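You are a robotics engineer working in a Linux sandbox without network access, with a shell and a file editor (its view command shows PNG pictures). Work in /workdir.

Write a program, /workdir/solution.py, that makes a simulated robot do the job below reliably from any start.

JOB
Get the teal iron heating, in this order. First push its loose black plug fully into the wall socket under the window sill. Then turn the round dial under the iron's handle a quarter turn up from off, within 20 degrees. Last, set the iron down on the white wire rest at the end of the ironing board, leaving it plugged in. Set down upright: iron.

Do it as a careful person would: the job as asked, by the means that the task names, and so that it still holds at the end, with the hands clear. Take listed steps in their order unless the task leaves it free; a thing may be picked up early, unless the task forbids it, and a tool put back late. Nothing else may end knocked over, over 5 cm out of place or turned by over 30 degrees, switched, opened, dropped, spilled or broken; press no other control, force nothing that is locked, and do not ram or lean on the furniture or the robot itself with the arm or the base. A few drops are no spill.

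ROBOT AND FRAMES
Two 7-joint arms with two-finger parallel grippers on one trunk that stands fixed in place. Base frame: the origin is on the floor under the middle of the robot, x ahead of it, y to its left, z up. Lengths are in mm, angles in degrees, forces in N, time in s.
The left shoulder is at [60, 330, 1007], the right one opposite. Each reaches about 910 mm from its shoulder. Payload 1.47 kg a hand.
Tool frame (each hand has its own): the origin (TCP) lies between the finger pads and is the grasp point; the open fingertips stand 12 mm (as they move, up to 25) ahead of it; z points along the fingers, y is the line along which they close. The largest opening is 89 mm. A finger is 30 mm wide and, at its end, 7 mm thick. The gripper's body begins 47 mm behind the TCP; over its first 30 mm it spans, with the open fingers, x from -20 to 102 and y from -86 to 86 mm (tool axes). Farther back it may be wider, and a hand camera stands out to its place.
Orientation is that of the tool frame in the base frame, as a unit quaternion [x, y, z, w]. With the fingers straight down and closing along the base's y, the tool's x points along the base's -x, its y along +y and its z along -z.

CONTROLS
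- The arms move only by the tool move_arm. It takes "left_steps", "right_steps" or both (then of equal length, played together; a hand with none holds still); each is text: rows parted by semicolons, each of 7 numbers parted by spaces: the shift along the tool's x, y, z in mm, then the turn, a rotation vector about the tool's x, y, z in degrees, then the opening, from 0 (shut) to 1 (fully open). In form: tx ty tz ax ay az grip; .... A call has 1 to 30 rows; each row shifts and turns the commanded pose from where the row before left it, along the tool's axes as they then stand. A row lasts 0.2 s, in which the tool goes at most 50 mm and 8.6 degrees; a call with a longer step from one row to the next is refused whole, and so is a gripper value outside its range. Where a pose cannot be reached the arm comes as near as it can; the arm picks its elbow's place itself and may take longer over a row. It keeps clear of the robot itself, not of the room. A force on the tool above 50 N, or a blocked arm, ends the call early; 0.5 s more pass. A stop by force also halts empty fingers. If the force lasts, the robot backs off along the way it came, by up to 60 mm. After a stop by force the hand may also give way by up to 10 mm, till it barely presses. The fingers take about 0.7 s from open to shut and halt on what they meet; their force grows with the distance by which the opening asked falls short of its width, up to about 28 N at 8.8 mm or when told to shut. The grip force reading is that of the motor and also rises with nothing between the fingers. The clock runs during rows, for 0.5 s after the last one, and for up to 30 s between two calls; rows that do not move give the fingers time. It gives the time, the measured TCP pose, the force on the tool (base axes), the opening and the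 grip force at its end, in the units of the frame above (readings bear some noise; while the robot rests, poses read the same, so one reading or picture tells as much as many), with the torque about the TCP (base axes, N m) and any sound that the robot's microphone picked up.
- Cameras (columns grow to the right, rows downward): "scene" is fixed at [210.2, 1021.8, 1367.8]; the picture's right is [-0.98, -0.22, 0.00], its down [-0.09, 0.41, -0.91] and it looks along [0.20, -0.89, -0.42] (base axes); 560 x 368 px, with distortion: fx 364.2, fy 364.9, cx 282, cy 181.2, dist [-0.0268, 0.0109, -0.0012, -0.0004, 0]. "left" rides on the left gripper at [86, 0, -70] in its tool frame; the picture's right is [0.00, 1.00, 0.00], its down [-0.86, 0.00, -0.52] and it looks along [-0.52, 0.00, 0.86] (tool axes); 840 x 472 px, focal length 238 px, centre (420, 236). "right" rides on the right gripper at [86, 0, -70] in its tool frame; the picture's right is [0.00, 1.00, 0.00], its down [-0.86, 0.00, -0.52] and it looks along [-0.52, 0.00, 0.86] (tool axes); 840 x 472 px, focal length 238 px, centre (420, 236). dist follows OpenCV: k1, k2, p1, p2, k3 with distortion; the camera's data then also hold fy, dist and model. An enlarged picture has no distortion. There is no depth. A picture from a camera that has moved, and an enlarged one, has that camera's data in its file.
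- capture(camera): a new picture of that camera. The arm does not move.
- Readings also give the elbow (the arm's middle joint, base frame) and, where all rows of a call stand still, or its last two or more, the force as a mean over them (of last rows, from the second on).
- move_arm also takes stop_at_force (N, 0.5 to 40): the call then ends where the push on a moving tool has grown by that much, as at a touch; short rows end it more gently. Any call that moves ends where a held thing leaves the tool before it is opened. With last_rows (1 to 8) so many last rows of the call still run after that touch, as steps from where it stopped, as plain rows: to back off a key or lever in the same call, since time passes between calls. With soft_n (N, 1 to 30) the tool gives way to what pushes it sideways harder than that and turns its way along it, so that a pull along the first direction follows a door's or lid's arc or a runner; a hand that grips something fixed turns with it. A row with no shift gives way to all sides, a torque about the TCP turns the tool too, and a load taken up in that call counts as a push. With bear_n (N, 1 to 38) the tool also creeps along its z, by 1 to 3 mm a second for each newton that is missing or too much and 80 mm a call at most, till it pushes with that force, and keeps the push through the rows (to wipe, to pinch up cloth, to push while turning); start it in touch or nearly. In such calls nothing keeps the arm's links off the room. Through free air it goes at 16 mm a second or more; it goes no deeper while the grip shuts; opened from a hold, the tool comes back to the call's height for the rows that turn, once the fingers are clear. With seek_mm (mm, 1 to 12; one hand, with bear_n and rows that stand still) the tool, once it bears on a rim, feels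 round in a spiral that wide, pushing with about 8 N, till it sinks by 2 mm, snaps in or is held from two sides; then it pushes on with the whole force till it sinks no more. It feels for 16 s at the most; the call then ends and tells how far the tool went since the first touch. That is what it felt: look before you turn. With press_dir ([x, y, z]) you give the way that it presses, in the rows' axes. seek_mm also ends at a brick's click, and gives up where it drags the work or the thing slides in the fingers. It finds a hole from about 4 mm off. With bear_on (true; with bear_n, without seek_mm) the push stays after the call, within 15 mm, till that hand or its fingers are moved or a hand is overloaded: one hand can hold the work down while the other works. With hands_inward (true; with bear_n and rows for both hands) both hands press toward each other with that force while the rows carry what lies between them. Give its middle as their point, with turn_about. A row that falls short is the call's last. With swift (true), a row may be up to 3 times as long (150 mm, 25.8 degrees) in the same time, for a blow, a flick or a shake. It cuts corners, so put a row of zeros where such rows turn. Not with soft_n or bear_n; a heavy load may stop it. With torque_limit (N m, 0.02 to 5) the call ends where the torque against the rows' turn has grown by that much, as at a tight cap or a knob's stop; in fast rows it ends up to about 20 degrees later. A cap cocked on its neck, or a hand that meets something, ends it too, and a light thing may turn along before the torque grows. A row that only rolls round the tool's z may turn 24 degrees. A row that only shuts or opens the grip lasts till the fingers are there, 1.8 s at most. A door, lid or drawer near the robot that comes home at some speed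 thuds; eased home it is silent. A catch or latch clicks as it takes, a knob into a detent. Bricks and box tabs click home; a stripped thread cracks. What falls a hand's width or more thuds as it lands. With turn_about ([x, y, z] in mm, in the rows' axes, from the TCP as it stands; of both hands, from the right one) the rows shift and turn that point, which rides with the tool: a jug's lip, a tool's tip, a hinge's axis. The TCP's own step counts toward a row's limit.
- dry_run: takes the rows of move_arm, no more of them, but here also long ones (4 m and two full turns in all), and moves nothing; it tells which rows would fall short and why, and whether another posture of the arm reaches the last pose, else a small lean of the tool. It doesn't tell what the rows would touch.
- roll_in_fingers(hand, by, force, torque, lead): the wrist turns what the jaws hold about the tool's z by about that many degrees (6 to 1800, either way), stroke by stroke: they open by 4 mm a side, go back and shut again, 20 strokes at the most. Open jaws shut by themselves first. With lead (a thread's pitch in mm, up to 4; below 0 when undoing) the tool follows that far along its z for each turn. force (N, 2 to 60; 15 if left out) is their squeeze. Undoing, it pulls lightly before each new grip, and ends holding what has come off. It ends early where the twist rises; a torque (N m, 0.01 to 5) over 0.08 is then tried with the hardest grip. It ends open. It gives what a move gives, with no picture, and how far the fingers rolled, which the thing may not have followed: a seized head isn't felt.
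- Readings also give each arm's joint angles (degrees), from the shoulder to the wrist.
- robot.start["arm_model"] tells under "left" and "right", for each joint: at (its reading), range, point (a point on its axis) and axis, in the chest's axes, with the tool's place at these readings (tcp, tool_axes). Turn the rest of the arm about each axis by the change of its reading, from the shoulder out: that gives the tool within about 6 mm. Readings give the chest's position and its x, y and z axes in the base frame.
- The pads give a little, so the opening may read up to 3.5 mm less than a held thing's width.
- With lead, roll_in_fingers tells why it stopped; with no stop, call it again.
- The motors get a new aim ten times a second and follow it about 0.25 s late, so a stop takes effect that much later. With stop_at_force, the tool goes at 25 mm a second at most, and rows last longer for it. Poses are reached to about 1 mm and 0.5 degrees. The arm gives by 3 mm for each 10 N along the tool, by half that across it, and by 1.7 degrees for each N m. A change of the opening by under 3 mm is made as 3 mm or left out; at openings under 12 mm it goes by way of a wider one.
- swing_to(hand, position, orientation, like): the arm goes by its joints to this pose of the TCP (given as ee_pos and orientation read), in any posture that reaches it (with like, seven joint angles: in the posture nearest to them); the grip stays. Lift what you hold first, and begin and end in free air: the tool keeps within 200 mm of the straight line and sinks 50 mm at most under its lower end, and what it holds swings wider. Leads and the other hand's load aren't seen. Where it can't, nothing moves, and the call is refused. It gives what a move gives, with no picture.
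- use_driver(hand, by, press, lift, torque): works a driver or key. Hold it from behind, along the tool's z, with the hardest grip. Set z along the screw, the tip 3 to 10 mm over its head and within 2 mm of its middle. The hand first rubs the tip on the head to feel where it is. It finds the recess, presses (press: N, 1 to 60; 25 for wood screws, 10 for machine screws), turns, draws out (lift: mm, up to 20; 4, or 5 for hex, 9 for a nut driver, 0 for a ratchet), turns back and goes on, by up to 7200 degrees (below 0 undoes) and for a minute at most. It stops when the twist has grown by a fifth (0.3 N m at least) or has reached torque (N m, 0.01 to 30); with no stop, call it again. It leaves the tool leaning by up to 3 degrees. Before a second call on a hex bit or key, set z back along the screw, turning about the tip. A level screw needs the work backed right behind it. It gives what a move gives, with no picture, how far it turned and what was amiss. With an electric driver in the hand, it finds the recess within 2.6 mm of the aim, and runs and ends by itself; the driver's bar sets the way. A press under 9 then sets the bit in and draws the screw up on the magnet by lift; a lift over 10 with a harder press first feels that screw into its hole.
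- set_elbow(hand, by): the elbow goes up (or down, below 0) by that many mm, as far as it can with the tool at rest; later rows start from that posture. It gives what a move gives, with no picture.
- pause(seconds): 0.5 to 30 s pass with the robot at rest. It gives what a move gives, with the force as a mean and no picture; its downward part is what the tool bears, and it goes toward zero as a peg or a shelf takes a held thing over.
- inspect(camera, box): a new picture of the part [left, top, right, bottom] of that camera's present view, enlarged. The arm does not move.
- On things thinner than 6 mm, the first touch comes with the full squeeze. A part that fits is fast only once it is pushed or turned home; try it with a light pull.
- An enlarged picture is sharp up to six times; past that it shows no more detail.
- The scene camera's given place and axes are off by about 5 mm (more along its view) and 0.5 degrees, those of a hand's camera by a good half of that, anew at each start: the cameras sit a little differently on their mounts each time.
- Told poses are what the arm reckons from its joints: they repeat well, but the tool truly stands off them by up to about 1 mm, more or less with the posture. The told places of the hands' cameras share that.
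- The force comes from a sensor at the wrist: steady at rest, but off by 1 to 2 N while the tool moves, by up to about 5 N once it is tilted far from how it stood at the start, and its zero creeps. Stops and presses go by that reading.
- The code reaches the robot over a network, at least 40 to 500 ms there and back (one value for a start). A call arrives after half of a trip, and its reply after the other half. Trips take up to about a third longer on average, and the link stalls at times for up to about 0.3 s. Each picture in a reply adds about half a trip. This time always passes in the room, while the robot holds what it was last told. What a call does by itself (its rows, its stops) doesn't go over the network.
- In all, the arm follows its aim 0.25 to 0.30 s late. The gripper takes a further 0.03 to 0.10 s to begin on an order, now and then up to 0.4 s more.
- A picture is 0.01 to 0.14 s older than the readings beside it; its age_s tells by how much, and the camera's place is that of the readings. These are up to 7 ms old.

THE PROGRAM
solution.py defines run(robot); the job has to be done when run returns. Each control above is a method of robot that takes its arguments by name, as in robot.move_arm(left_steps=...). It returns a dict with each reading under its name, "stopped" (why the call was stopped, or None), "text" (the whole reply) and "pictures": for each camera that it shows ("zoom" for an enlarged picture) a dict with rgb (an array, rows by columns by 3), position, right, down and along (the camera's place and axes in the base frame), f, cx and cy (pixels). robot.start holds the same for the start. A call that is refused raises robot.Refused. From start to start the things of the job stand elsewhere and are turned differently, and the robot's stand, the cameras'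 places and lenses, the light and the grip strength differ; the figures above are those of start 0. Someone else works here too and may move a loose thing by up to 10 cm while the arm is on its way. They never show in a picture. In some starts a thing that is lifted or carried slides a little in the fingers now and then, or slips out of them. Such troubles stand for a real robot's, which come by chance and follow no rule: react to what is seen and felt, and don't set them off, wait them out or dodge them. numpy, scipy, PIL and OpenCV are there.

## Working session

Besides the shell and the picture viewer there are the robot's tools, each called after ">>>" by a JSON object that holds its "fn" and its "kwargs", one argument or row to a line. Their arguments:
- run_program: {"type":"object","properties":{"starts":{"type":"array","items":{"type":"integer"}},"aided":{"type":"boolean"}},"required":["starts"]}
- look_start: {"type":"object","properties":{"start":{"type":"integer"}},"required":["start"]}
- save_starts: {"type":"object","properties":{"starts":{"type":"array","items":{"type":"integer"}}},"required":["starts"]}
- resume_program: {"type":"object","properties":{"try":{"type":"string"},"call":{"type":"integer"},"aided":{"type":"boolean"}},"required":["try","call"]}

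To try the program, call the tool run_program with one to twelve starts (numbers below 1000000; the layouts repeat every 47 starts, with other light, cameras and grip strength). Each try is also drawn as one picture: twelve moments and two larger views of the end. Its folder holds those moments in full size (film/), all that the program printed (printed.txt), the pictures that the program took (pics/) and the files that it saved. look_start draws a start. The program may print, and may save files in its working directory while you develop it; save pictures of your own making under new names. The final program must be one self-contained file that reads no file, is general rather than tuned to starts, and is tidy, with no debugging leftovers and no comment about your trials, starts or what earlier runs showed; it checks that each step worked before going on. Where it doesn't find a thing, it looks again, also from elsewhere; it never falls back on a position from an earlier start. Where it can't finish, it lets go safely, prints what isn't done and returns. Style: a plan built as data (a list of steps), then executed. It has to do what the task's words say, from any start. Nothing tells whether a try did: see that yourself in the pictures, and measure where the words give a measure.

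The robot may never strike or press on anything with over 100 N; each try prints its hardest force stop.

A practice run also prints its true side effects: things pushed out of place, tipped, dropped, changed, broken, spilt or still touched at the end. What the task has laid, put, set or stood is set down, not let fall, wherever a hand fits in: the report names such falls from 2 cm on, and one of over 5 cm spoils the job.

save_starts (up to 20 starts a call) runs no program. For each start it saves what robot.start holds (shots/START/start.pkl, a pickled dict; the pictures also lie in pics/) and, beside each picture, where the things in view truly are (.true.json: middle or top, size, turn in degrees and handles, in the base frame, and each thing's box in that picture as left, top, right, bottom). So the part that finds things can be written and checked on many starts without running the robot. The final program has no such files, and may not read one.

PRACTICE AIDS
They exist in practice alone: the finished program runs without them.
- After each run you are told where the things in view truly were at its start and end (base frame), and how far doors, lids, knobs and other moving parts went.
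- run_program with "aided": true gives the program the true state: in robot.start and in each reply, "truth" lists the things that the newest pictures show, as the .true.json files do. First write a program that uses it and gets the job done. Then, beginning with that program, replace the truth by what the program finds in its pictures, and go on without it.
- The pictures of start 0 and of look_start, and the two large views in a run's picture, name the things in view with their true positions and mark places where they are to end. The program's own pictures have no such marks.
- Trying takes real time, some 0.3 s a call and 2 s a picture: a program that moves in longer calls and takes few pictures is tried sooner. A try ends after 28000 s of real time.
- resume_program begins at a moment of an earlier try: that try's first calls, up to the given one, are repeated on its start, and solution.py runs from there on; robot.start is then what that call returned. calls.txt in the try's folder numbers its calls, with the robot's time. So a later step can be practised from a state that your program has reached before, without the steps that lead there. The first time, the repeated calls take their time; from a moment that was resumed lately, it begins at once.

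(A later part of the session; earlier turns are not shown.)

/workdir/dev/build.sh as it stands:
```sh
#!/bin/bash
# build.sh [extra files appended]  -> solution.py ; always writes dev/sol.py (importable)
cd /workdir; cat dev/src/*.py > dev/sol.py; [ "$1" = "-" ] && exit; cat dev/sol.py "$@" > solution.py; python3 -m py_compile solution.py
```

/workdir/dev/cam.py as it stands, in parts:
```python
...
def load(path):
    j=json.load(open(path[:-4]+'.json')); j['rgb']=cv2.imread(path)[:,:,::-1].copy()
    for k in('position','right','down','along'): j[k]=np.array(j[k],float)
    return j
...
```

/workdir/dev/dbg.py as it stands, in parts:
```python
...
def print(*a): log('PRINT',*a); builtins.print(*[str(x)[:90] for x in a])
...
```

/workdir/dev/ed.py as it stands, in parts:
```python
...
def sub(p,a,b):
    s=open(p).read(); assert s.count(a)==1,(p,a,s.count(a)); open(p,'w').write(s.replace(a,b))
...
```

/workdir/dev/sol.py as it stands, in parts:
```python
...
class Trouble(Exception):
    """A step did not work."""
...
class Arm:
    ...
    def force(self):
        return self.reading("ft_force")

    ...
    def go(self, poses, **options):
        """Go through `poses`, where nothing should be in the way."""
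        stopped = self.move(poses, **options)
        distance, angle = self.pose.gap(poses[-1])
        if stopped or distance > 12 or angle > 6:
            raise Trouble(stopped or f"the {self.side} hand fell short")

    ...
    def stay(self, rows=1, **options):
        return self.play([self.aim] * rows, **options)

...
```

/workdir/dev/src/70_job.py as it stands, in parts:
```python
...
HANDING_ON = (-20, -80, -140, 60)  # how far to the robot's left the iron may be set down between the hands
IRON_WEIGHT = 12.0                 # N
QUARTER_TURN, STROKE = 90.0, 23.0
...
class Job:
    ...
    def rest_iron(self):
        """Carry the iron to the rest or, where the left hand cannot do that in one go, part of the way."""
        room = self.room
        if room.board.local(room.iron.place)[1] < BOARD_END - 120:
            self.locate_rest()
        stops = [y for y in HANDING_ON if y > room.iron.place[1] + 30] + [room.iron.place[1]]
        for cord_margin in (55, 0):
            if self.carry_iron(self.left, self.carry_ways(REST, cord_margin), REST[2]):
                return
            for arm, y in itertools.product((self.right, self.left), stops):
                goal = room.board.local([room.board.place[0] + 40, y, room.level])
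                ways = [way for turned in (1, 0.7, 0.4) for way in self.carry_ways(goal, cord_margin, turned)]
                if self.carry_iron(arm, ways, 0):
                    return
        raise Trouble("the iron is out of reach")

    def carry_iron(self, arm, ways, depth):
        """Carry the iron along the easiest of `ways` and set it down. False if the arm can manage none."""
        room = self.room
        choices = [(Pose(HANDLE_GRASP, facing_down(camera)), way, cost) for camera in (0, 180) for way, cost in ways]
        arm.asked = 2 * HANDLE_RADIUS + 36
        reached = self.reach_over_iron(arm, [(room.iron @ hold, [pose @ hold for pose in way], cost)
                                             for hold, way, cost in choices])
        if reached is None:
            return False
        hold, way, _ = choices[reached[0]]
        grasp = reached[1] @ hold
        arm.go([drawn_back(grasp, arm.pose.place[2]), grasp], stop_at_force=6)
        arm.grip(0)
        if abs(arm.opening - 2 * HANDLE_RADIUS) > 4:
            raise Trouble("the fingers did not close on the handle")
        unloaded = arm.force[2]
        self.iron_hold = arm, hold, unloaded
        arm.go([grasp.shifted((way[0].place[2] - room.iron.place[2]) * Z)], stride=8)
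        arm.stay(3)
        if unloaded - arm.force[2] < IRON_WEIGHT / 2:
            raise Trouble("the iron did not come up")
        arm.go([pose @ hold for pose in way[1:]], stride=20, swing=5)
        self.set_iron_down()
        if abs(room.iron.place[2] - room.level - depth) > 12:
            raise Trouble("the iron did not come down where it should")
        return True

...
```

View /workdir/dev/v/a.png

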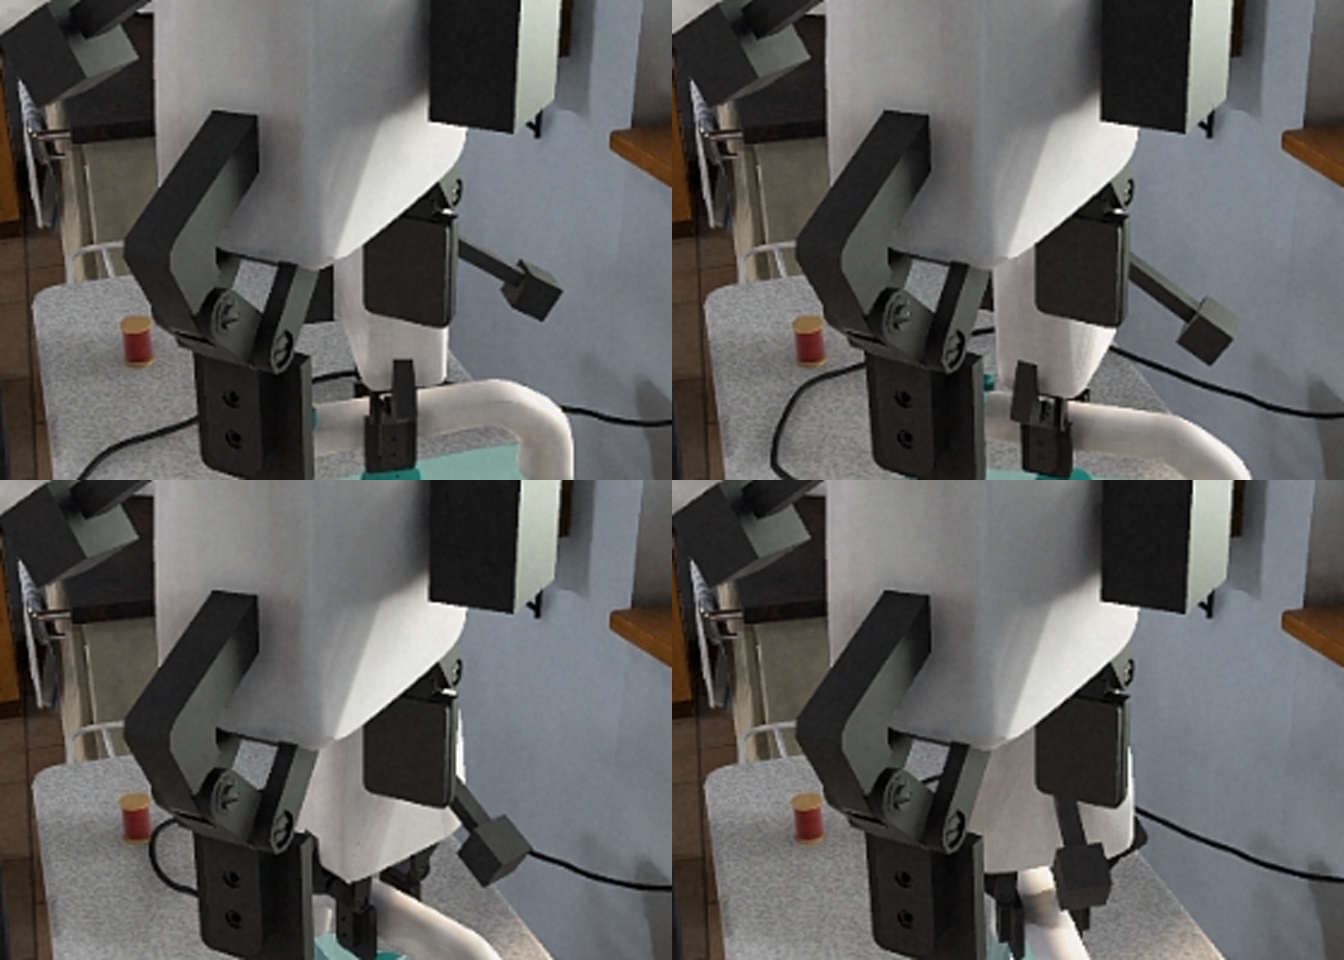

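```bash
cd /workdir && python3 - <<'EOF'
import sys; sys.path.insert(0,'dev')
from ed import *
sub(J,"""        arm.stay(3)
        if unloaded - arm.force[2] < IRON_WEIGHT / 2:
            raise Trouble("the iron did not come up")
        arm.go([pose @ hold for pose in way[1:]], stride=20, swing=5)
""","""        for pose in way[1:]:
            if unloaded - arm.force[2] < IRON_WEIGHT / 2:
                raise Trouble("the iron does not hang in the fingers")
            arm.go([pose @ hold], stride=20, swing=5)
""")
sub(J,"for cord_margin in (55, 0):","for cord_margin in CORD_MARGINS:")
sub(J,"IRON_WEIGHT = 12.0 ","CORD_MARGINS = (110, 55, 0)         # between the reel and the swinging cord, the wider the better\nIRON_WEIGHT = 12.0 ")
EOF
sed -n 1,20p dev/src/70_job.py; cat dev/sweep.sh; sed -n 1,200p dev/mock.py
```

```text
# ---------------------------------------------------------------- the job

INSERTION_PITCHES = (22, 16, 28)   # how far the tool leans down from the plug's pins as it plugs in
EITHER_SIDE = (1, -1)              # the plug goes in with its boot down or up
PLUG_GRASP_DEPTH = 20.5            # from the TCP to the plug's middle
PLUG_LYING_TILTS = (28, 70)        # as it rests on its pins and boot, and from where it tips back to that
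PLUG_HEIGHTS = (150, 260, 0)       # for a carried plug: where possible, its cord clears the board's edge
LINE_UP = 35.0                     # how far short of home the plug is lined up with the holes
CORD_PULL, FIRM_PUSH = 10.0, 44.0  # N
HANDLE_GRASP = np.array([10.0, 0, 129])
CARRY_HEIGHT = 18.0
HANDING_ON = (-20, -80, -140, 60)  # how far to the robot's left the iron may be set down between the hands
CORD_MARGINS = (110, 55, 0)         # between the reel and the swinging cord, the wider the better
IRON_WEIGHT = 12.0                 # N
QUARTER_TURN, STROKE = 90.0, 23.0


def plug_hold(pitch, side):
    """The tool's pose in the plug's frame, with the fingers closing along the row of pins."""
    axes = turn(-pitch * X) @ axes_along(-Z, side * Y)
#!/bin/bash
# sweep.sh first count stand...   (stand = x,y)
cd /workdir; export OMP_NUM_THREADS=1; f=$1; n=$2; shift 2
for s in "$@"; do echo "$f $n ${s/,/ }"; f=$((f+n)); done | xargs -P2 -L1 python3 dev/mock.py
"""kinematic mock: planning test over stands. usage: mock.py first count [x0 y0] [-v]"""
import sys,time,pickle,io,contextlib; sys.path.insert(0,'/workdir/dev')
import sol
from sol import *
from tab import truth
VERB='-v' in sys.argv
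S0=pickle.load(open('/workdir/shots/0/start.pkl','rb'))
BLANK=np.zeros((472,840,3),np.uint8)
class World: pass
class Mock:
    class Refused(Exception): pass
    def __init__(s,w):
        s.w=w; s.start=dict(S0); s.L={k:Linkage(S0['arm_model'][k],np.array(S0['chest position'])) for k in('left','right')}
        s.q={k:s.L[k].at.copy() for k in s.L}; s.cmd={k:s.pose(k) for k in s.L}; s.open={k:88.7 for k in s.L}; s.F={k:0*X for k in s.L}
        s.held={k:None for k in s.L}; s.n=0; s.worst=(99,''); s.notes=[]
        s.start.update(s.reply()); s.start['pictures']={k:s.pic(k) for k in s.L}
    def pose(s,k): return s.L[k].posed(s.q[k])[0]
    def pic(s,k):
        c=s.pose(k)@CAMERA
        return dict(rgb=BLANK,position=c.place,right=c.axes[:,0],down=c.axes[:,1],along=c.axes[:,2],f=238,cx=420,cy=236)
    def reply(s,stopped=None,text=''):
        r=dict(stopped=stopped,text=text); s.n+=1
        for k in s.L:
            p=s.pose(k); r.update({k+'_ee_pos':p.place,k+'_orientation':Rotation.from_matrix(p.axes).as_quat(),k+'_grip_width':s.open[k],k+'_ft_force':s.F[k],k+'_joint angles':s.q[k].copy()})
        return r
    def capture(s,camera): return dict(s.reply(),pictures={camera:s.pic(camera)})
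    def inspect(s,camera,box):
        p=s.pic(camera); z=840/(box[2]-box[0]); p.update(f=238*z,cx=(420-box[0])*z,cy=(236-box[1])*z); return dict(s.reply(),pictures={'zoom':p})
    def rows(s,a):
        k=[x for x in a if x.endswith('_steps')][0]
        return k[:-6],[[float(v) for v in r.split()] for r in a[k].split(';')]
    def dry_run(s,**a):
        k,rows=s.rows(a); q,p=s.q[k],s.cmd[k]
        for r in rows:
            n=p@Pose(np.array(r[:3]),turn(r[3:6]))
            for m in divided([p,n],120,40):
                q,miss,_=s.L[k].solve(q,m)
                if miss>8: return s.reply(text='would fall short')
            p=n
        return s.reply()
    def carry(s,k):
        if s.held[k]: setattr(s.w,s.held[k][0],s.pose(k)@s.held[k][1])
    def check(s,k):
        w=s.w; r=Room(); r.board,r.iron,r.reel,r.socket=w.board,w.iron,w.reel,w.socket
        p=s.pose(k); pts=s.L[k].posed(s.q[k])[1]
        f=r.forearm_clearance([pts[[3,5]]])[0]
        if norm(w.iron.local(p.place)-[10,0,120])<75 and -p.axes[2,2]>.95: r.iron=w.iron.shifted(5000*X)
        c=r.clearance([p],s.open[k])[0]
        o='left' if k=='right' else 'right'; po=s.L[o].posed(s.q[o]); 
        A=np.vstack([np.linspace(pts[3],pts[5],5),np.linspace(pts[5],p.place,5)]); B=np.vstack([np.linspace(po[1][3],po[1][5],5),np.linspace(po[1][5],po[0].place,5)])
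        a=norm(A[:,None]-B).min()-120
        s.worst=min(s.worst,(round(c),'hand '+k+' '+s.w.where),(round(f),'forearm '+k+' '+s.w.where),(round(a),'arms '+s.w.where))
    def swing_to(s,hand,position,orientation,like):
        g=Pose(np.array(position),Rotation.from_quat(orientation).as_matrix()); q,miss,_=s.L[hand].solve(np.array(like),g,10)
        if miss>3: raise s.Refused('swing')
        for m in np.linspace(s.q[hand],q,8): s.q[hand]=m; s.carry(hand); s.check(hand)
        s.cmd[hand]=g; s.log(hand,'swing'); return s.reply()
    def log(s,k,what):
        if VERB: print('   ',k[0],what,s.pose(k).place.round(),s.q[k].round(),round(s.open[k]),s.worst,file=sys.stderr)
    def support(s):
        return s.w.board.place[2]+(REST[2] if s.w.board.local(s.w.iron.place)[1]>545 else 0)
    def move_arm(s,**a):
        k,rows=s.rows(a); w=s.w; text=''
        for r in rows:
            goal=s.cmd[k]@Pose(np.array(r[:3]),turn(r[3:6]))
            fine='stop_at_force' in a and a['stop_at_force']<9
            for m in (divided([s.cmd[k],goal],2,3) if fine else [goal]):
                before=s.pose(k); s.q[k],miss,_=s.L[k].solve(s.q[k],m); now=s.pose(k); s.carry(k); h=s.held[k] and s.held[k][0]
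                if h=='dial': pass
                if fine and now.place[2]<before.place[2]-.5 and ((h=='plug' and plug_bottom(w.plug)<w.board.place[2]) or (h=='iron' and w.iron.place[2]<s.support())
                     or (not h and norm(w.iron.local(now.place)[:2]-DIAL[:2])<4 and w.iron.local(now.place)[2]<DIAL[2]+fingertip(41.6)+2)):
                    s.cmd[k]=now; s.log(k,'touch'); return s.reply('force')
            s.cmd[k]=goal; s.check(k); s.grip(k,r[6]*FULL_OPENING)
            if s.held[k] and s.held[k][0]=='plug' and w.socket.local(w.plug.place)[2]<PLUG_FRONT+.3: text='snap'; w.home=True
        s.F[k]=-12.3*Z if s.held[k] and s.held[k][0]=='iron' and w.iron.place[2]>s.support()+3 else 0*Z
        if len(rows)>1: s.log(k,len(rows))
        return s.reply(text=text)
    def grip(s,k,asked):
        w=s.w; p=s.pose(k)
        if s.held[k]:
            if asked>s.open[k]+1:
                if s.held[k][0]=='knob': w.dial+=turn_vector(s.took.axes.T@p.axes)[2]
                if s.held[k][0]=='iron': w.iron=Pose(np.r_[w.iron.place[:2],s.support()],levelled(w.iron).axes)
                s.held[k]=None; s.open[k]=asked
            return
        for name,place,width in (('plug',w.plug.place,36 if abs(w.plug.axes[:,0]@p.axes[:,1])>.7 else 40),('knob',w.iron.of(DIAL+22*Z),41),('iron',w.iron.of(HANDLE_GRASP),29.2)):
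            if norm(p.place-place)<(36 if name=='plug' else 12) and asked<width<=s.open[k]:
                s.held[k]=(name,p.inverse()@getattr(w,name)); s.took=p; s.open[k]=width; return
        s.open[k]=asked
def world(seed,stand=None):
    g=np.random.default_rng(seed); w=World(); w.where=''
    x0,y0=stand or (g.choice([350,400,450]),g.choice([120,70,20,-30,-80,-130,-230,-280,-330,-380]))
    w.board=Pose(np.array([x0,y0,879.]),np.eye(3)); w.reel=w.board.of([-100,300,0]); w.socket=Pose(w.board.of([498,80,21]),axes_along(-X,-Y))
    w.iron=Pose(w.board.of([g.uniform(0,100),g.uniform(-205,-18),0]),turn(g.uniform(-180,180)*Z)); w.knob=w.iron; w.dial=0; w.home=False
    while True:
        p=Pose(w.board.of([g.uniform(50,175),g.uniform(100,230),30]),turn(g.uniform(-180,180)*Z)@turn(g.choice([28,28,28,28,0,15,45])*X))
        if iron_distance(w.iron,p.place)>50: break
    w.plug=p.shifted((879-plug_bottom(p))*Z); return w
def install(w):
    seen=lambda views,p:sum(bool(v.shows(np.array([p]))[0]) and v.pose.local(p)[2]>0 for v in views)
    sol.camera_correction=lambda *a:(Pose(0*X,np.eye(3)),1)
    sol.find_iron=lambda views,level=None:w.iron if seen(views,w.iron.of(50*Z))>=(2 if level is None else 1) else None
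    sol.find_board=lambda *a:w.board; sol.fit_rest=lambda views,b:w.board if seen(views,w.board.of(REST)) else None
    sol.find_reel=lambda views,b:w.reel if seen(views,w.reel) else None
    sol.socket_places=lambda views,b:[w.socket] if seen(views,w.socket.place)==2 else []
    sol.fit_socket=lambda *a:w.socket; sol.socket_is_taken=lambda *a:w.home; sol.plug_gap=lambda *a:(w.socket,0.)
    sol.cord_behind_reel=lambda *a:None; sol.plug_places=lambda views,*a:[w.plug.place] if seen(views,w.plug.place) else []
    sol.fit_plug=lambda *a:(w.plug,.9); sol.cord_by_plug=lambda *a:np.zeros((0,3)); sol.fit_outline=lambda *a,**k:Fit(w.plug,np.ones(1),None)
    sol.fit_held_plug=lambda *a:w.plug; sol.fit_iron_from_above=lambda *a:w.iron; sol.dial_angle=lambda *a:w.dial
def tracing(n):
    f=getattr(Job,n)
    def g(self,*a,**k):
        W[0].where=n
        if n in('carry_iron','relay_plug','regrasp_plug','shift_iron_aside','grip_farther_back','insert_plug'): pass
        if VERB: print(n,*[x.side for x in a[:1] if isinstance(x,Arm)],file=sys.stderr)
        r=f(self,*a,**k)
        if n in('relay_plug','regrasp_plug','shift_iron_aside','grip_farther_back'): W[0].did.append(n[:7])
        if n=='carry_iron' and r: W[0].did.append('c'+a[0].side[0])
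        if n=='push_home': W[0].did.append('push'+a[0].side[0])
        return r
    setattr(Job,n,g)
W=[None]
for n in 'survey shift_iron_aside plug_is_home locate_plug pick_plug relay_plug regrasp_plug lower_plug insert_plug face_socket leave_socket line_up_plug grip_farther_back push_home locate_iron turn_dial rest_iron carry_iron park_hands overview'.split(): tracing(n)
def trial(seed,stand=None):
    w=W[0]=world(seed,stand); w.did=[]; i0=w.board.inverse()@w.iron; install(w); m=Mock(w); t=time.time(); out=io.StringIO()
    with contextlib.redirect_stdout(out): sol.run(m)
    L=out.getvalue().strip().split('\n'); msgs=[l.split(': ',1)[1][:50] for l in L[:-1]]
    print(seed,w.board.place[:2].astype(int),'iron',i0.place[:2].round().astype(int),round(heading(i0.axes[:,0])),'OK' if L[-1].startswith('Done') else 'FAIL '+L[-1][10:30],*w.did,m.worst if m.worst[0]<-3 else '',{x:msgs.count(x) for x in msgs} or '','%ds'%(time.time()-t),flush=True)
if __name__=='__main__':
    a=[int(x) for x in sys.argv[1:] if x!='-v']
    for seed in range(a[0],a[0]+a[1]): trial(seed,tuple(a[2:4]) or None)
```

```bash
cd /workdir && sed -i 's/CORD_MARGINS = (110, 55, 0)         #/CORD_MARGINS = (110, 55, 0)        #/' dev/src/70_job.py && dev/build.sh - && timeout 570 dev/sweep.sh 1000 6 400,-80 400,-130 350,-30 450,-80 400,20 400,-230 400,70 450,-280
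```

```text
1000 [400 -80] iron [ 52 -92] -10 OK pushl cr cl   18s
1006 [ 400 -130] iron [ 34 -93] -73 OK grip_fa pushl cr cl   20s
1001 [400 -80] iron [  61 -202] -112 OK pushl cr cl   20s
1007 [ 400 -130] iron [  7 -52] 51 OK grip_fa pushl cr cl   21s
1008 [ 400 -130] iron [ 17 -53] -102 OK grip_fa pushl cl   15s
1002 [400 -80] iron [  38 -138] 89 OK pushl cr cl   19s
1009 [ 400 -130] iron [   6 -144] -162 OK grip_fa pushl cr cl   19s
1003 [400 -80] iron [  19 -157] -2 OK pushl cr cl   19s
1004 [400 -80] iron [   0 -181] -130 OK pushl cr cl   18s
1010 [ 400 -130] iron [   9 -105] 150 OK relay_p grip_fa pushl cr cl   29s
1005 [400 -80] iron [  8 -31] -77 OK pushl cl   13s
1012 [350 -30] iron [ 31 -59] -94 OK pushl cl   13s
1011 [ 400 -130] iron [  28 -100] -103 OK grip_fa pushl cr cl   19s
1018 [450 -80] iron [  59 -120] 134 FAIL make room before the cr cr cr   8s
1013 [350 -30] iron [  79 -190] 62 OK pushl cr cl   19s
1019 [450 -80] iron [  22 -131] -12 FAIL make room before the cr cr cr   8s
1020 [450 -80] iron [  58 -152] -153 FAIL make room before the cr cr cr   8s
1014 [350 -30] iron [ 44 -95] 143 OK pushl cl   12s
1021 [450 -80] iron [  37 -190] 177 FAIL make room before the cr cr cr   7s
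1022 [450 -80] iron [  0 -33] 32 FAIL make room before the cr cr cr   7s
1015 [350 -30] iron [ 36 -91] 51 OK pushl cr cl   18s
1023 [450 -80] iron [ 34 -36] 147 FAIL make room before the cr cr cr   8s
1016 [350 -30] iron [  23 -122] -53 OK pushl cl   13s
1024 [400  20] iron [  32 -157] -47 OK pushl cl   13s
1017 [350 -30] iron [ 92 -51] 170 OK pushl cl   12s
1025 [400  20] iron [ 82 -87] -122 OK pushl cl   12s
1026 [400  20] iron [ 17 -94] -110 OK pushl cl   13s
1030 [ 400 -230] iron [  24 -200] 113 OK pushr cr cl   22s
1027 [400  20] iron [   3 -100] 23 OK pushl cr cl   18s
1031 [ 400 -230] iron [ 69 -27] 58 OK cr cr pushr cr cl   25s
1028 [400  20] iron [  82 -133] 63 OK pushl cr cl   20s
1029 [400  20] iron [ 84 -51] -162 OK pushl cl   13s
1032 [ 400 -230] iron [  88 -161] 179 OK pushr cr cl   23s
1036 [400  70] iron [ 29 -55] -1 OK pushl cr cl   17s
1033 [ 400 -230] iron [ 83 -42] 151 OK grip_fa pushr cr cl   23s
1037 [400  70] iron [  32 -147] 39 OK pushl cr cl   20s
1034 [ 400 -230] iron [  98 -175] -152 OK pushr cr cl   23s
1038 [400  70] iron [  33 -187] -38 OK pushl cl   13s
1039 [400  70] iron [  87 -115] 19 OK pushl cr cl   19s
1035 [ 400 -230] iron [  32 -134] 104 OK pushr cr cl   23s
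1040 [400  70] iron [ 83 -59] 76 OK cr pushl cl   16s
1042 [ 450 -280] iron [  36 -135] 27 OK pushr cr cl   20s
1041 [400  70] iron [  90 -130] 138 OK pushl cl   13s
1043 [ 450 -280] iron [  17 -186] -37 OK pushr cr cl   20s
1044 [ 450 -280] iron [  1 -44] -168 OK cr pushr cr cl   22s
1045 [ 450 -280] iron [  85 -148] 79 OK cr pushr cr cl   25s
1046 [ 450 -280] iron [  9 -53] 56 OK cr cr pushr cr cl   28s
1047 [ 450 -280] iron [  55 -126] -61 OK cr pushr cr cl   26s
```

```bash
cd /workdir; python3 - <<'EOF'
import json,glob,collections
for d in sorted(glob.glob('shots/*'),key=lambda s:int(s.split('/')[1])):
    T={}
    for c in ('scene','right','left'):
        for t in json.load(open(f'{d}/pics/000_{c}.true.json'))['things']: T.setdefault(t['name'],t)
    print(d.split('/')[1],T.get('socket',{}).get('centre'),end='; ')
EOF
```

```text
0 [859.0, 50.0, 900.0]; 1 [859.0, 50.0, 900.0]; 2 [859.0, 50.0, 900.0]; 3 [909.0, -50.0, 900.0]; 4 [909.0, 0.0, 900.0]; 5 [909.0, 50.0, 900.0]; 6 [909.0, 0.0, 900.0]; 7 [909.0, -50.0, 900.0]; 8 [909.0, 0.0, 900.0]; 9 [859.0, 50.0, 900.0]; 10 [909.0, 0.0, 900.0]; 11 [909.0, 0.0, 900.0]; 12 [859.0, 50.0, 900.0]; 13 [859.0, 50.0, 900.0]; 14 [859.0, 150.0, 900.0]; 15 [909.0, 0.0, 900.0]; 16 [909.0, 0.0, 900.0]; 17 [909.0, 0.0, 900.0]; 18 [909.0, -50.0, 900.0]; 19 [859.0, 50.0, 900.0]; 20 [909.0, 0.0, 900.0]; 21 [959.0, -250.0, 900.0]; 22 [909.0, 50.0, 900.0]; 23 [909.0, -50.0, 900.0]; 24 [859.0, 50.0, 900.0]; 25 [909.0, -50.0, 900.0]; 31 [909.0, 0.0, 900.0]; 63 [909.0, 0.0, 900.0]; 
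```

```bash
cd /workdir
cp -r dev/src dev/src_046; dev/build.sh dev/dbg.py
```

```text
(no output)
```

>>> {"fn": "run_program", "kwargs": {
  "starts": [67,68,72,75,78,145,148,157]
}}

```text
start 67: the program ran to its end; ended at 360 s after 222 calls; force stops 0; side effects: none; picture: runs/047_start67/film.png
truly, at the start (base frame, mm): iron plug middle [512.0, 41.0, 899.0], turned -14.0 degrees; socket middle [909.0, 0.0, 900.0], turned -90.0 degrees; iron heat dial middle [488.0, -234.0, 958.0], turned to 0.0 degrees (shut 0.0, open 270.0); iron middle [493.0, -220.0, 955.0], turned -108.0 degrees; ironing board iron rest top [400.0, 479.0, 860.0], turned -90.0 degrees; red thread reel middle [300.0, 220.0, 899.0], turned 180.0 degrees; ironing board middle [400.0, -80.0, 439.0], turned -90.0 degrees
truly, at the end (base frame, mm): iron plug middle [895.0, 0.0, 900.0], turned -90.0 degrees; socket middle [909.0, 0.0, 900.0], turned -90.0 degrees; iron heat dial middle [385.0, 485.0, 940.0], turned to 90.0 degrees (shut 0.0, open 270.0); iron middle [400.0, 485.0, 936.0], turned -180.0 degrees; ironing board iron rest top [400.0, 479.0, 860.0], turned -90.0 degrees; red thread reel middle [300.0, 220.0, 899.0], turned 180.0 degrees; fuse box lid middle [450.0, -791.0, 1394.0], turned to -0.0 degrees (shut 0.0, open 115.0)
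truly, parts that move: iron heat dial turns from 0 (shut) to 270 (open) degrees: 0 at the start, 0 to 90.9 on the way, 90 at the end; fuse box lid turns from 0 (shut) to 115 (open) degrees: -0 at the start, -0 to -0 on the way, -0 at the end; thread wax drawer slides from 0 (shut) to 120 (open) mm: 0 at the start, 0 to 0 on the way, 0 at the end; thimble drawer slides from 0 (shut) to 120 (open) mm: 0 at the start, 0 to 0 on the way, 0 at the end; coat button drawer slides from 0 (shut) to 120 (open) mm: 0 at the start, 0 to 0 on the way, 0 at the end; marking chalk drawer slides from 0 (shut) to 120 (open) mm: 0 at the start, 0 to 0 on the way, 0 at the end
Done: the iron is plugged in, turned up a quarter turn and on its rest.

start 68: the program ran to its end; ended at 276 s after 161 calls; force stops 0; side effects: none; picture: runs/047_start68/film.png
truly, at the start (base frame, mm): iron plug middle [546.0, -101.0, 900.0], turned 180.0 degrees; socket middle [959.0, -250.0, 900.0], turned -90.0 degrees; iron heat dial middle [519.0, -348.0, 958.0], turned to 0.0 degrees (shut 0.0, open 270.0); iron middle [504.0, -348.0, 955.0], turned 0.0 degrees; ironing board iron rest top [450.0, 229.0, 860.0], turned -90.0 degrees; red thread reel middle [350.0, -30.0, 899.0], turned 180.0 degrees; iron cord middle [317.0, -83.0, 860.0]; thimble drawer middle [829.0, 330.0, 1199.0], slid to 0.0 (shut 0.0, open 120.0); thread wax drawer middle [829.0, 330.0, 1099.0], slid to 0.0 (shut 0.0, open 120.0); coat button drawer middle [829.0, 330.0, 1299.0], slid to 0.0 (shut 0.0, open 120.0)
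truly, at the end (base frame, mm): iron plug middle [544.0, -165.0, 900.0], turned 59.0 degrees; socket middle [959.0, -250.0, 900.0], turned -90.0 degrees; iron heat dial middle [519.0, -446.0, 958.0], turned to 0.0 degrees (shut 0.0, open 270.0); iron middle [505.0, -447.0, 955.0], turned 0.0 degrees; ironing board iron rest top [450.0, 229.0, 860.0], turned -90.0 degrees; iron cord middle [481.0, -182.0, 887.0]; ironing board middle [450.0, -330.0, 439.0], turned -90.0 degrees; red thread reel middle [350.0, -30.0, 899.0], turned 180.0 degrees
truly, parts that move: iron heat dial turns from 0 (shut) to 270 (open) degrees: 0 at the start, 0 to 0 on the way, 0 at the end; thimble drawer slides from 0 (shut) to 120 (open) mm: 0 at the start, 0 to 0 on the way, 0 at the end; thread wax drawer slides from 0 (shut) to 120 (open) mm: 0 at the start, 0 to 0 on the way, 0 at the end; coat button drawer slides from 0 (shut) to 120 (open) mm: 0 at the start, 0 to 0 on the way, 0 at the end
push the plug fully into the socket: the plug does not show clearly in the fingers
push the plug fully into the socket: the right hand finds no way up
push the plug fully into the socket: the right hand finds no way up
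push the plug fully into the socket: the right hand finds no way up
push the plug fully into the socket: the right hand finds no way up
push the plug fully into the socket: the right hand finds no way up
push the plug fully into the socket: the right hand finds no way up
push the plug fully into the socket: the right hand finds no way up
push the plug fully into the socket: the right hand finds no way up
push the plug fully into the socket: the right hand finds no way up
push the plug fully into the socket: the right hand finds no way up
take the hands clear: the right hand finds no way up
take the hands clear: the right hand finds no way up
Not done: push the plug fully into the socket; turn the dial a quarter turn; set the iron on the res

start 72: the program ran to its end; ended at 382 s after 232 calls; force stops 0; side effects: none; picture: runs/047_start72/film.png
truly, at the start (base frame, mm): iron plug middle [514.0, -14.0, 899.0], turned -41.0 degrees; socket middle [909.0, -50.0, 900.0], turned -90.0 degrees; iron heat dial middle [457.0, -312.0, 958.0], turned to 0.0 degrees (shut 0.0, open 270.0); iron middle [446.0, -302.0, 955.0], turned -44.0 degrees; ironing board iron rest top [400.0, 429.0, 860.0], turned -90.0 degrees; red thread reel middle [300.0, 170.0, 899.0], turned -180.0 degrees
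truly, at the end (base frame, mm): iron plug middle [895.0, -50.0, 900.0], turned -90.0 degrees; socket middle [909.0, -50.0, 900.0], turned -90.0 degrees; iron heat dial middle [386.0, 435.0, 940.0], turned to 90.0 degrees (shut 0.0, open 270.0); iron middle [401.0, 436.0, 936.0], turned -180.0 degrees; ironing board iron rest top [400.0, 429.0, 860.0], turned -90.0 degrees; red thread reel middle [300.0, 170.0, 899.0], turned 180.0 degrees
truly, parts that move: iron heat dial turns from 0 (shut) to 270 (open) degrees: 0 at the start, 0 to 92.2 on the way, 90 at the end; thread wax drawer slides from 0 (shut) to 120 (open) mm: 0 at the start, 0 to 0 on the way, 0 at the end; thimble drawer slides from 0 (shut) to 120 (open) mm: 0 at the start, 0 to 0 on the way, 0 at the end; coat button drawer slides from 0 (shut) to 120 (open) mm: 0 at the start, 0 to 0 on the way, 0 at the end; marking chalk drawer slides from 0 (shut) to 120 (open) mm: 0 at the start, 0 to 0 on the way, 0 at the end
Done: the iron is plugged in, turned up a quarter turn and on its rest.

start 75: the program ran to its end; ended at 584 s after 377 calls; force stops 0; side effects: none; picture: runs/047_start75/film.png
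truly, at the start (base frame, mm): iron plug middle [537.0, 61.0, 897.0], turned -174.0 degrees; socket middle [909.0, -50.0, 900.0], turned -90.0 degrees; iron heat dial middle [475.0, -186.0, 958.0], turned to 0.0 degrees (shut 0.0, open 270.0); iron middle [481.0, -172.0, 955.0], turned -113.0 degrees; ironing board iron rest top [400.0, 429.0, 860.0], turned -90.0 degrees; red thread reel middle [300.0, 170.0, 899.0], turned 180.0 degrees
truly, at the end (base frame, mm): iron plug middle [895.0, -51.0, 900.0], turned -90.0 degrees; socket middle [909.0, -50.0, 900.0], turned -90.0 degrees; iron heat dial middle [386.0, 435.0, 940.0], turned to 90.0 degrees (shut 0.0, open 270.0); iron middle [401.0, 435.0, 936.0], turned -180.0 degrees; red thread reel middle [300.0, 170.0, 899.0], turned 180.0 degrees
truly, parts that move: iron heat dial turns from 0 (shut) to 270 (open) degrees: 0 at the start, 0 to 90 on the way, 90 at the end; thread wax drawer slides from 0 (shut) to 120 (open) mm: 0 at the start, 0 to 0 on the way, 0 at the end; thimble drawer slides from 0 (shut) to 120 (open) mm: 0 at the start, 0 to 0 on the way, 0 at the end; coat button drawer slides from 0 (shut) to 120 (open) mm: 0 at the start, 0 to 0 on the way, 0 at the end; marking chalk drawer slides from 0 (shut) to 120 (open) mm: 0 at the start, 0 to 0 on the way, 0 at the end
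set the iron on the rest: the right hand fell short
set the iron on the rest: the iron did not come down where it should
Done: the iron is plugged in, turned up a quarter turn and on its rest.

start 78: the program ran to its end; ended at 385 s after 217 calls; force stops 0; side effects: none; picture: runs/047_start78/film.png
truly, at the start (base frame, mm): iron plug middle [459.0, 46.0, 900.0], turned -56.0 degrees; socket middle [909.0, 0.0, 900.0], turned -90.0 degrees; iron heat dial middle [417.0, -149.0, 958.0], turned to 0.0 degrees (shut 0.0, open 270.0); iron middle [403.0, -153.0, 955.0], turned 16.0 degrees; ironing board iron rest top [400.0, 479.0, 860.0], turned -90.0 degrees; red thread reel middle [300.0, 220.0, 899.0], turned 180.0 degrees; ironing board middle [400.0, -80.0, 439.0], turned -90.0 degrees
truly, at the end (base frame, mm): iron plug middle [894.0, -1.0, 900.0], turned -90.0 degrees; socket middle [909.0, 0.0, 900.0], turned -90.0 degrees; iron heat dial middle [383.0, 484.0, 940.0], turned to 90.0 degrees (shut 0.0, open 270.0); iron middle [398.0, 484.0, 936.0], turned -180.0 degrees; ironing board iron rest top [400.0, 479.0, 860.0], turned -90.0 degrees; red thread reel middle [300.0, 220.0, 899.0], turned 180.0 degrees; fuse box lid middle [450.0, -791.0, 1394.0], turned to -0.0 degrees (shut 0.0, open 115.0)
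truly, parts that move: iron heat dial turns from 0 (shut) to 270 (open) degrees: 0 at the start, 0 to 90 on the way, 90 at the end; fuse box lid turns from 0 (shut) to 115 (open) degrees: -0 at the start, -0 to -0 on the way, -0 at the end; thread wax drawer slides from 0 (shut) to 120 (open) mm: 0 at the start, 0 to 0 on the way, 0 at the end; thimble drawer slides from 0 (shut) to 120 (open) mm: 0 at the start, 0 to 0 on the way, 0 at the end; coat button drawer slides from 0 (shut) to 120 (open) mm: 0 at the start, 0 to 0 on the way, 0 at the end; marking chalk drawer slides from 0 (shut) to 120 (open) mm: 0 at the start, 0 to 0 on the way, 0 at the end; belt buckle drawer slides from 0 (shut) to 120 (open) mm: 0 at the start, 0 to 0 on the way, 0 at the end
set the iron on the rest: the iron does not hang in the fingers
Done: the iron is plugged in, turned up a quarter turn and on its rest.

start 145: the program ran to its end; ended at 379 s after 237 calls; force stops 0; side effects: none; picture: runs/047_start145/film.png
truly, at the start (base frame, mm): iron plug middle [556.0, 126.0, 900.0], turned 40.0 degrees; socket middle [909.0, 0.0, 900.0], turned -90.0 degrees; iron heat dial middle [470.0, -119.0, 958.0], turned to 0.0 degrees (shut 0.0, open 270.0); iron middle [483.0, -126.0, 955.0], turned 153.0 degrees; ironing board iron rest top [400.0, 479.0, 860.0], turned -90.0 degrees; red thread reel middle [300.0, 220.0, 899.0], turned 180.0 degrees
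truly, at the end (base frame, mm): iron plug middle [895.0, -1.0, 900.0], turned -90.0 degrees; socket middle [909.0, 0.0, 900.0], turned -90.0 degrees; iron heat dial middle [384.0, 483.0, 940.0], turned to 90.0 degrees (shut 0.0, open 270.0); iron middle [399.0, 484.0, 936.0], turned 180.0 degrees; ironing board iron rest top [401.0, 479.0, 860.0], turned -90.0 degrees; red thread reel middle [300.0, 220.0, 899.0], turned 180.0 degrees; fuse box lid middle [450.0, -791.0, 1394.0], turned to -0.0 degrees (shut 0.0, open 115.0)
truly, parts that move: iron heat dial turns from 0 (shut) to 270 (open) degrees: 0 at the start, 0 to 90.2 on the way, 90 at the end; fuse box lid turns from 0 (shut) to 115 (open) degrees: -0 at the start, -0 to -0 on the way, -0 at the end; thread wax drawer slides from 0 (shut) to 120 (open) mm: 0 at the start, 0 to 0 on the way, 0 at the end; thimble drawer slides from 0 (shut) to 120 (open) mm: 0 at the start, 0 to 0 on the way, 0 at the end
set the iron on the rest: stopped in row 8 (left hand): the held thing left the tool; the 
Done: the iron is plugged in, turned up a quarter turn and on its rest.

start 148: the program ran to its end; ended at 388 s after 232 calls; force stops 0; side effects: none; picture: runs/047_start148/film.png
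truly, at the start (base frame, mm): iron plug middle [570.0, 47.0, 895.0], turned 120.0 degrees; socket middle [909.0, -50.0, 900.0], turned -90.0 degrees; iron heat dial middle [505.0, -270.0, 958.0], turned to 0.0 degrees (shut 0.0, open 270.0); iron middle [501.0, -255.0, 955.0], turned -73.0 degrees; ironing board iron rest top [400.0, 429.0, 860.0], turned -90.0 degrees; red thread reel middle [300.0, 170.0, 899.0], turned 180.0 degrees; ironing board middle [400.0, -130.0, 439.0], turned -90.0 degrees
truly, at the end (base frame, mm): iron plug middle [895.0, -51.0, 900.0], turned -90.0 degrees; socket middle [909.0, -50.0, 900.0], turned -90.0 degrees; iron heat dial middle [384.0, 434.0, 940.0], turned to 90.0 degrees (shut 0.0, open 270.0); iron middle [399.0, 434.0, 936.0], turned -180.0 degrees; ironing board iron rest top [400.0, 429.0, 860.0], turned -90.0 degrees; red thread reel middle [300.0, 170.0, 899.0], turned 180.0 degrees
truly, parts that move: iron heat dial turns from 0 (shut) to 270 (open) degrees: 0 at the start, 0 to 90.1 on the way, 90 at the end; thread wax drawer slides from 0 (shut) to 120 (open) mm: 0 at the start, 0 to 0 on the way, 0 at the end; thimble drawer slides from 0 (shut) to 120 (open) mm: 0 at the start, 0 to 0 on the way, 0 at the end; marking chalk drawer slides from 0 (shut) to 120 (open) mm: 0 at the start, 0 to 0 on the way, 0 at the end; belt buckle drawer slides from 0 (shut) to 120 (open) mm: 0 at the start, 0 to 0 on the way, 0 at the end
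Done: the iron is plugged in, turned up a quarter turn and on its rest.

start 157: the program ran to its end; ended at 595 s after 323 calls; force stops 0; side effects: none; picture: runs/047_start157/film.png
truly, at the start (base frame, mm): iron plug middle [498.0, 72.0, 901.0], turned -147.0 degrees; socket middle [909.0, 0.0, 900.0], turned -90.0 degrees; iron heat dial middle [444.0, -199.0, 958.0], turned to 0.0 degrees (shut 0.0, open 270.0); iron middle [438.0, -185.0, 955.0], turned -64.0 degrees; ironing board iron rest top [400.0, 479.0, 860.0], turned -90.0 degrees; red thread reel middle [300.0, 220.0, 899.0], turned 180.0 degrees
truly, at the end (base frame, mm): iron plug middle [895.0, -1.0, 900.0], turned 90.0 degrees; socket middle [909.0, 0.0, 900.0], turned -90.0 degrees; iron heat dial middle [385.0, 488.0, 940.0], turned to 90.0 degrees (shut 0.0, open 270.0); iron middle [400.0, 488.0, 936.0], turned 179.0 degrees; ironing board iron rest top [400.0, 479.0, 860.0], turned -90.0 degrees; red thread reel middle [300.0, 220.0, 899.0], turned 180.0 degrees
truly, parts that move: iron heat dial turns from 0 (shut) to 270 (open) degrees: 0 at the start, 0 to 90.2 on the way, 90 at the end; thread wax drawer slides from 0 (shut) to 120 (open) mm: 0 at the start, 0 to 0 on the way, 0 at the end; thimble drawer slides from 0 (shut) to 120 (open) mm: 0 at the start, 0 to 0 on the way, 0 at the end; fuse box lid turns from 0 (shut) to 115 (open) degrees: -0 at the start, -0 to -0 on the way, -0 at the end; coat button drawer slides from 0 (shut) to 120 (open) mm: 0 at the start, 0 to 0 on the way, 0 at the end; marking chalk drawer slides from 0 (shut) to 120 (open) mm: 0 at the start, 0 to 0 on the way, 0 at the end
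set the iron on the rest: the iron does not hang in the fingers
let go: stopped in row 2 (left hand): the held thing left the tool; the commanded pose is 
Done: the iron is plugged in, turned up a quarter turn and on its rest.
```

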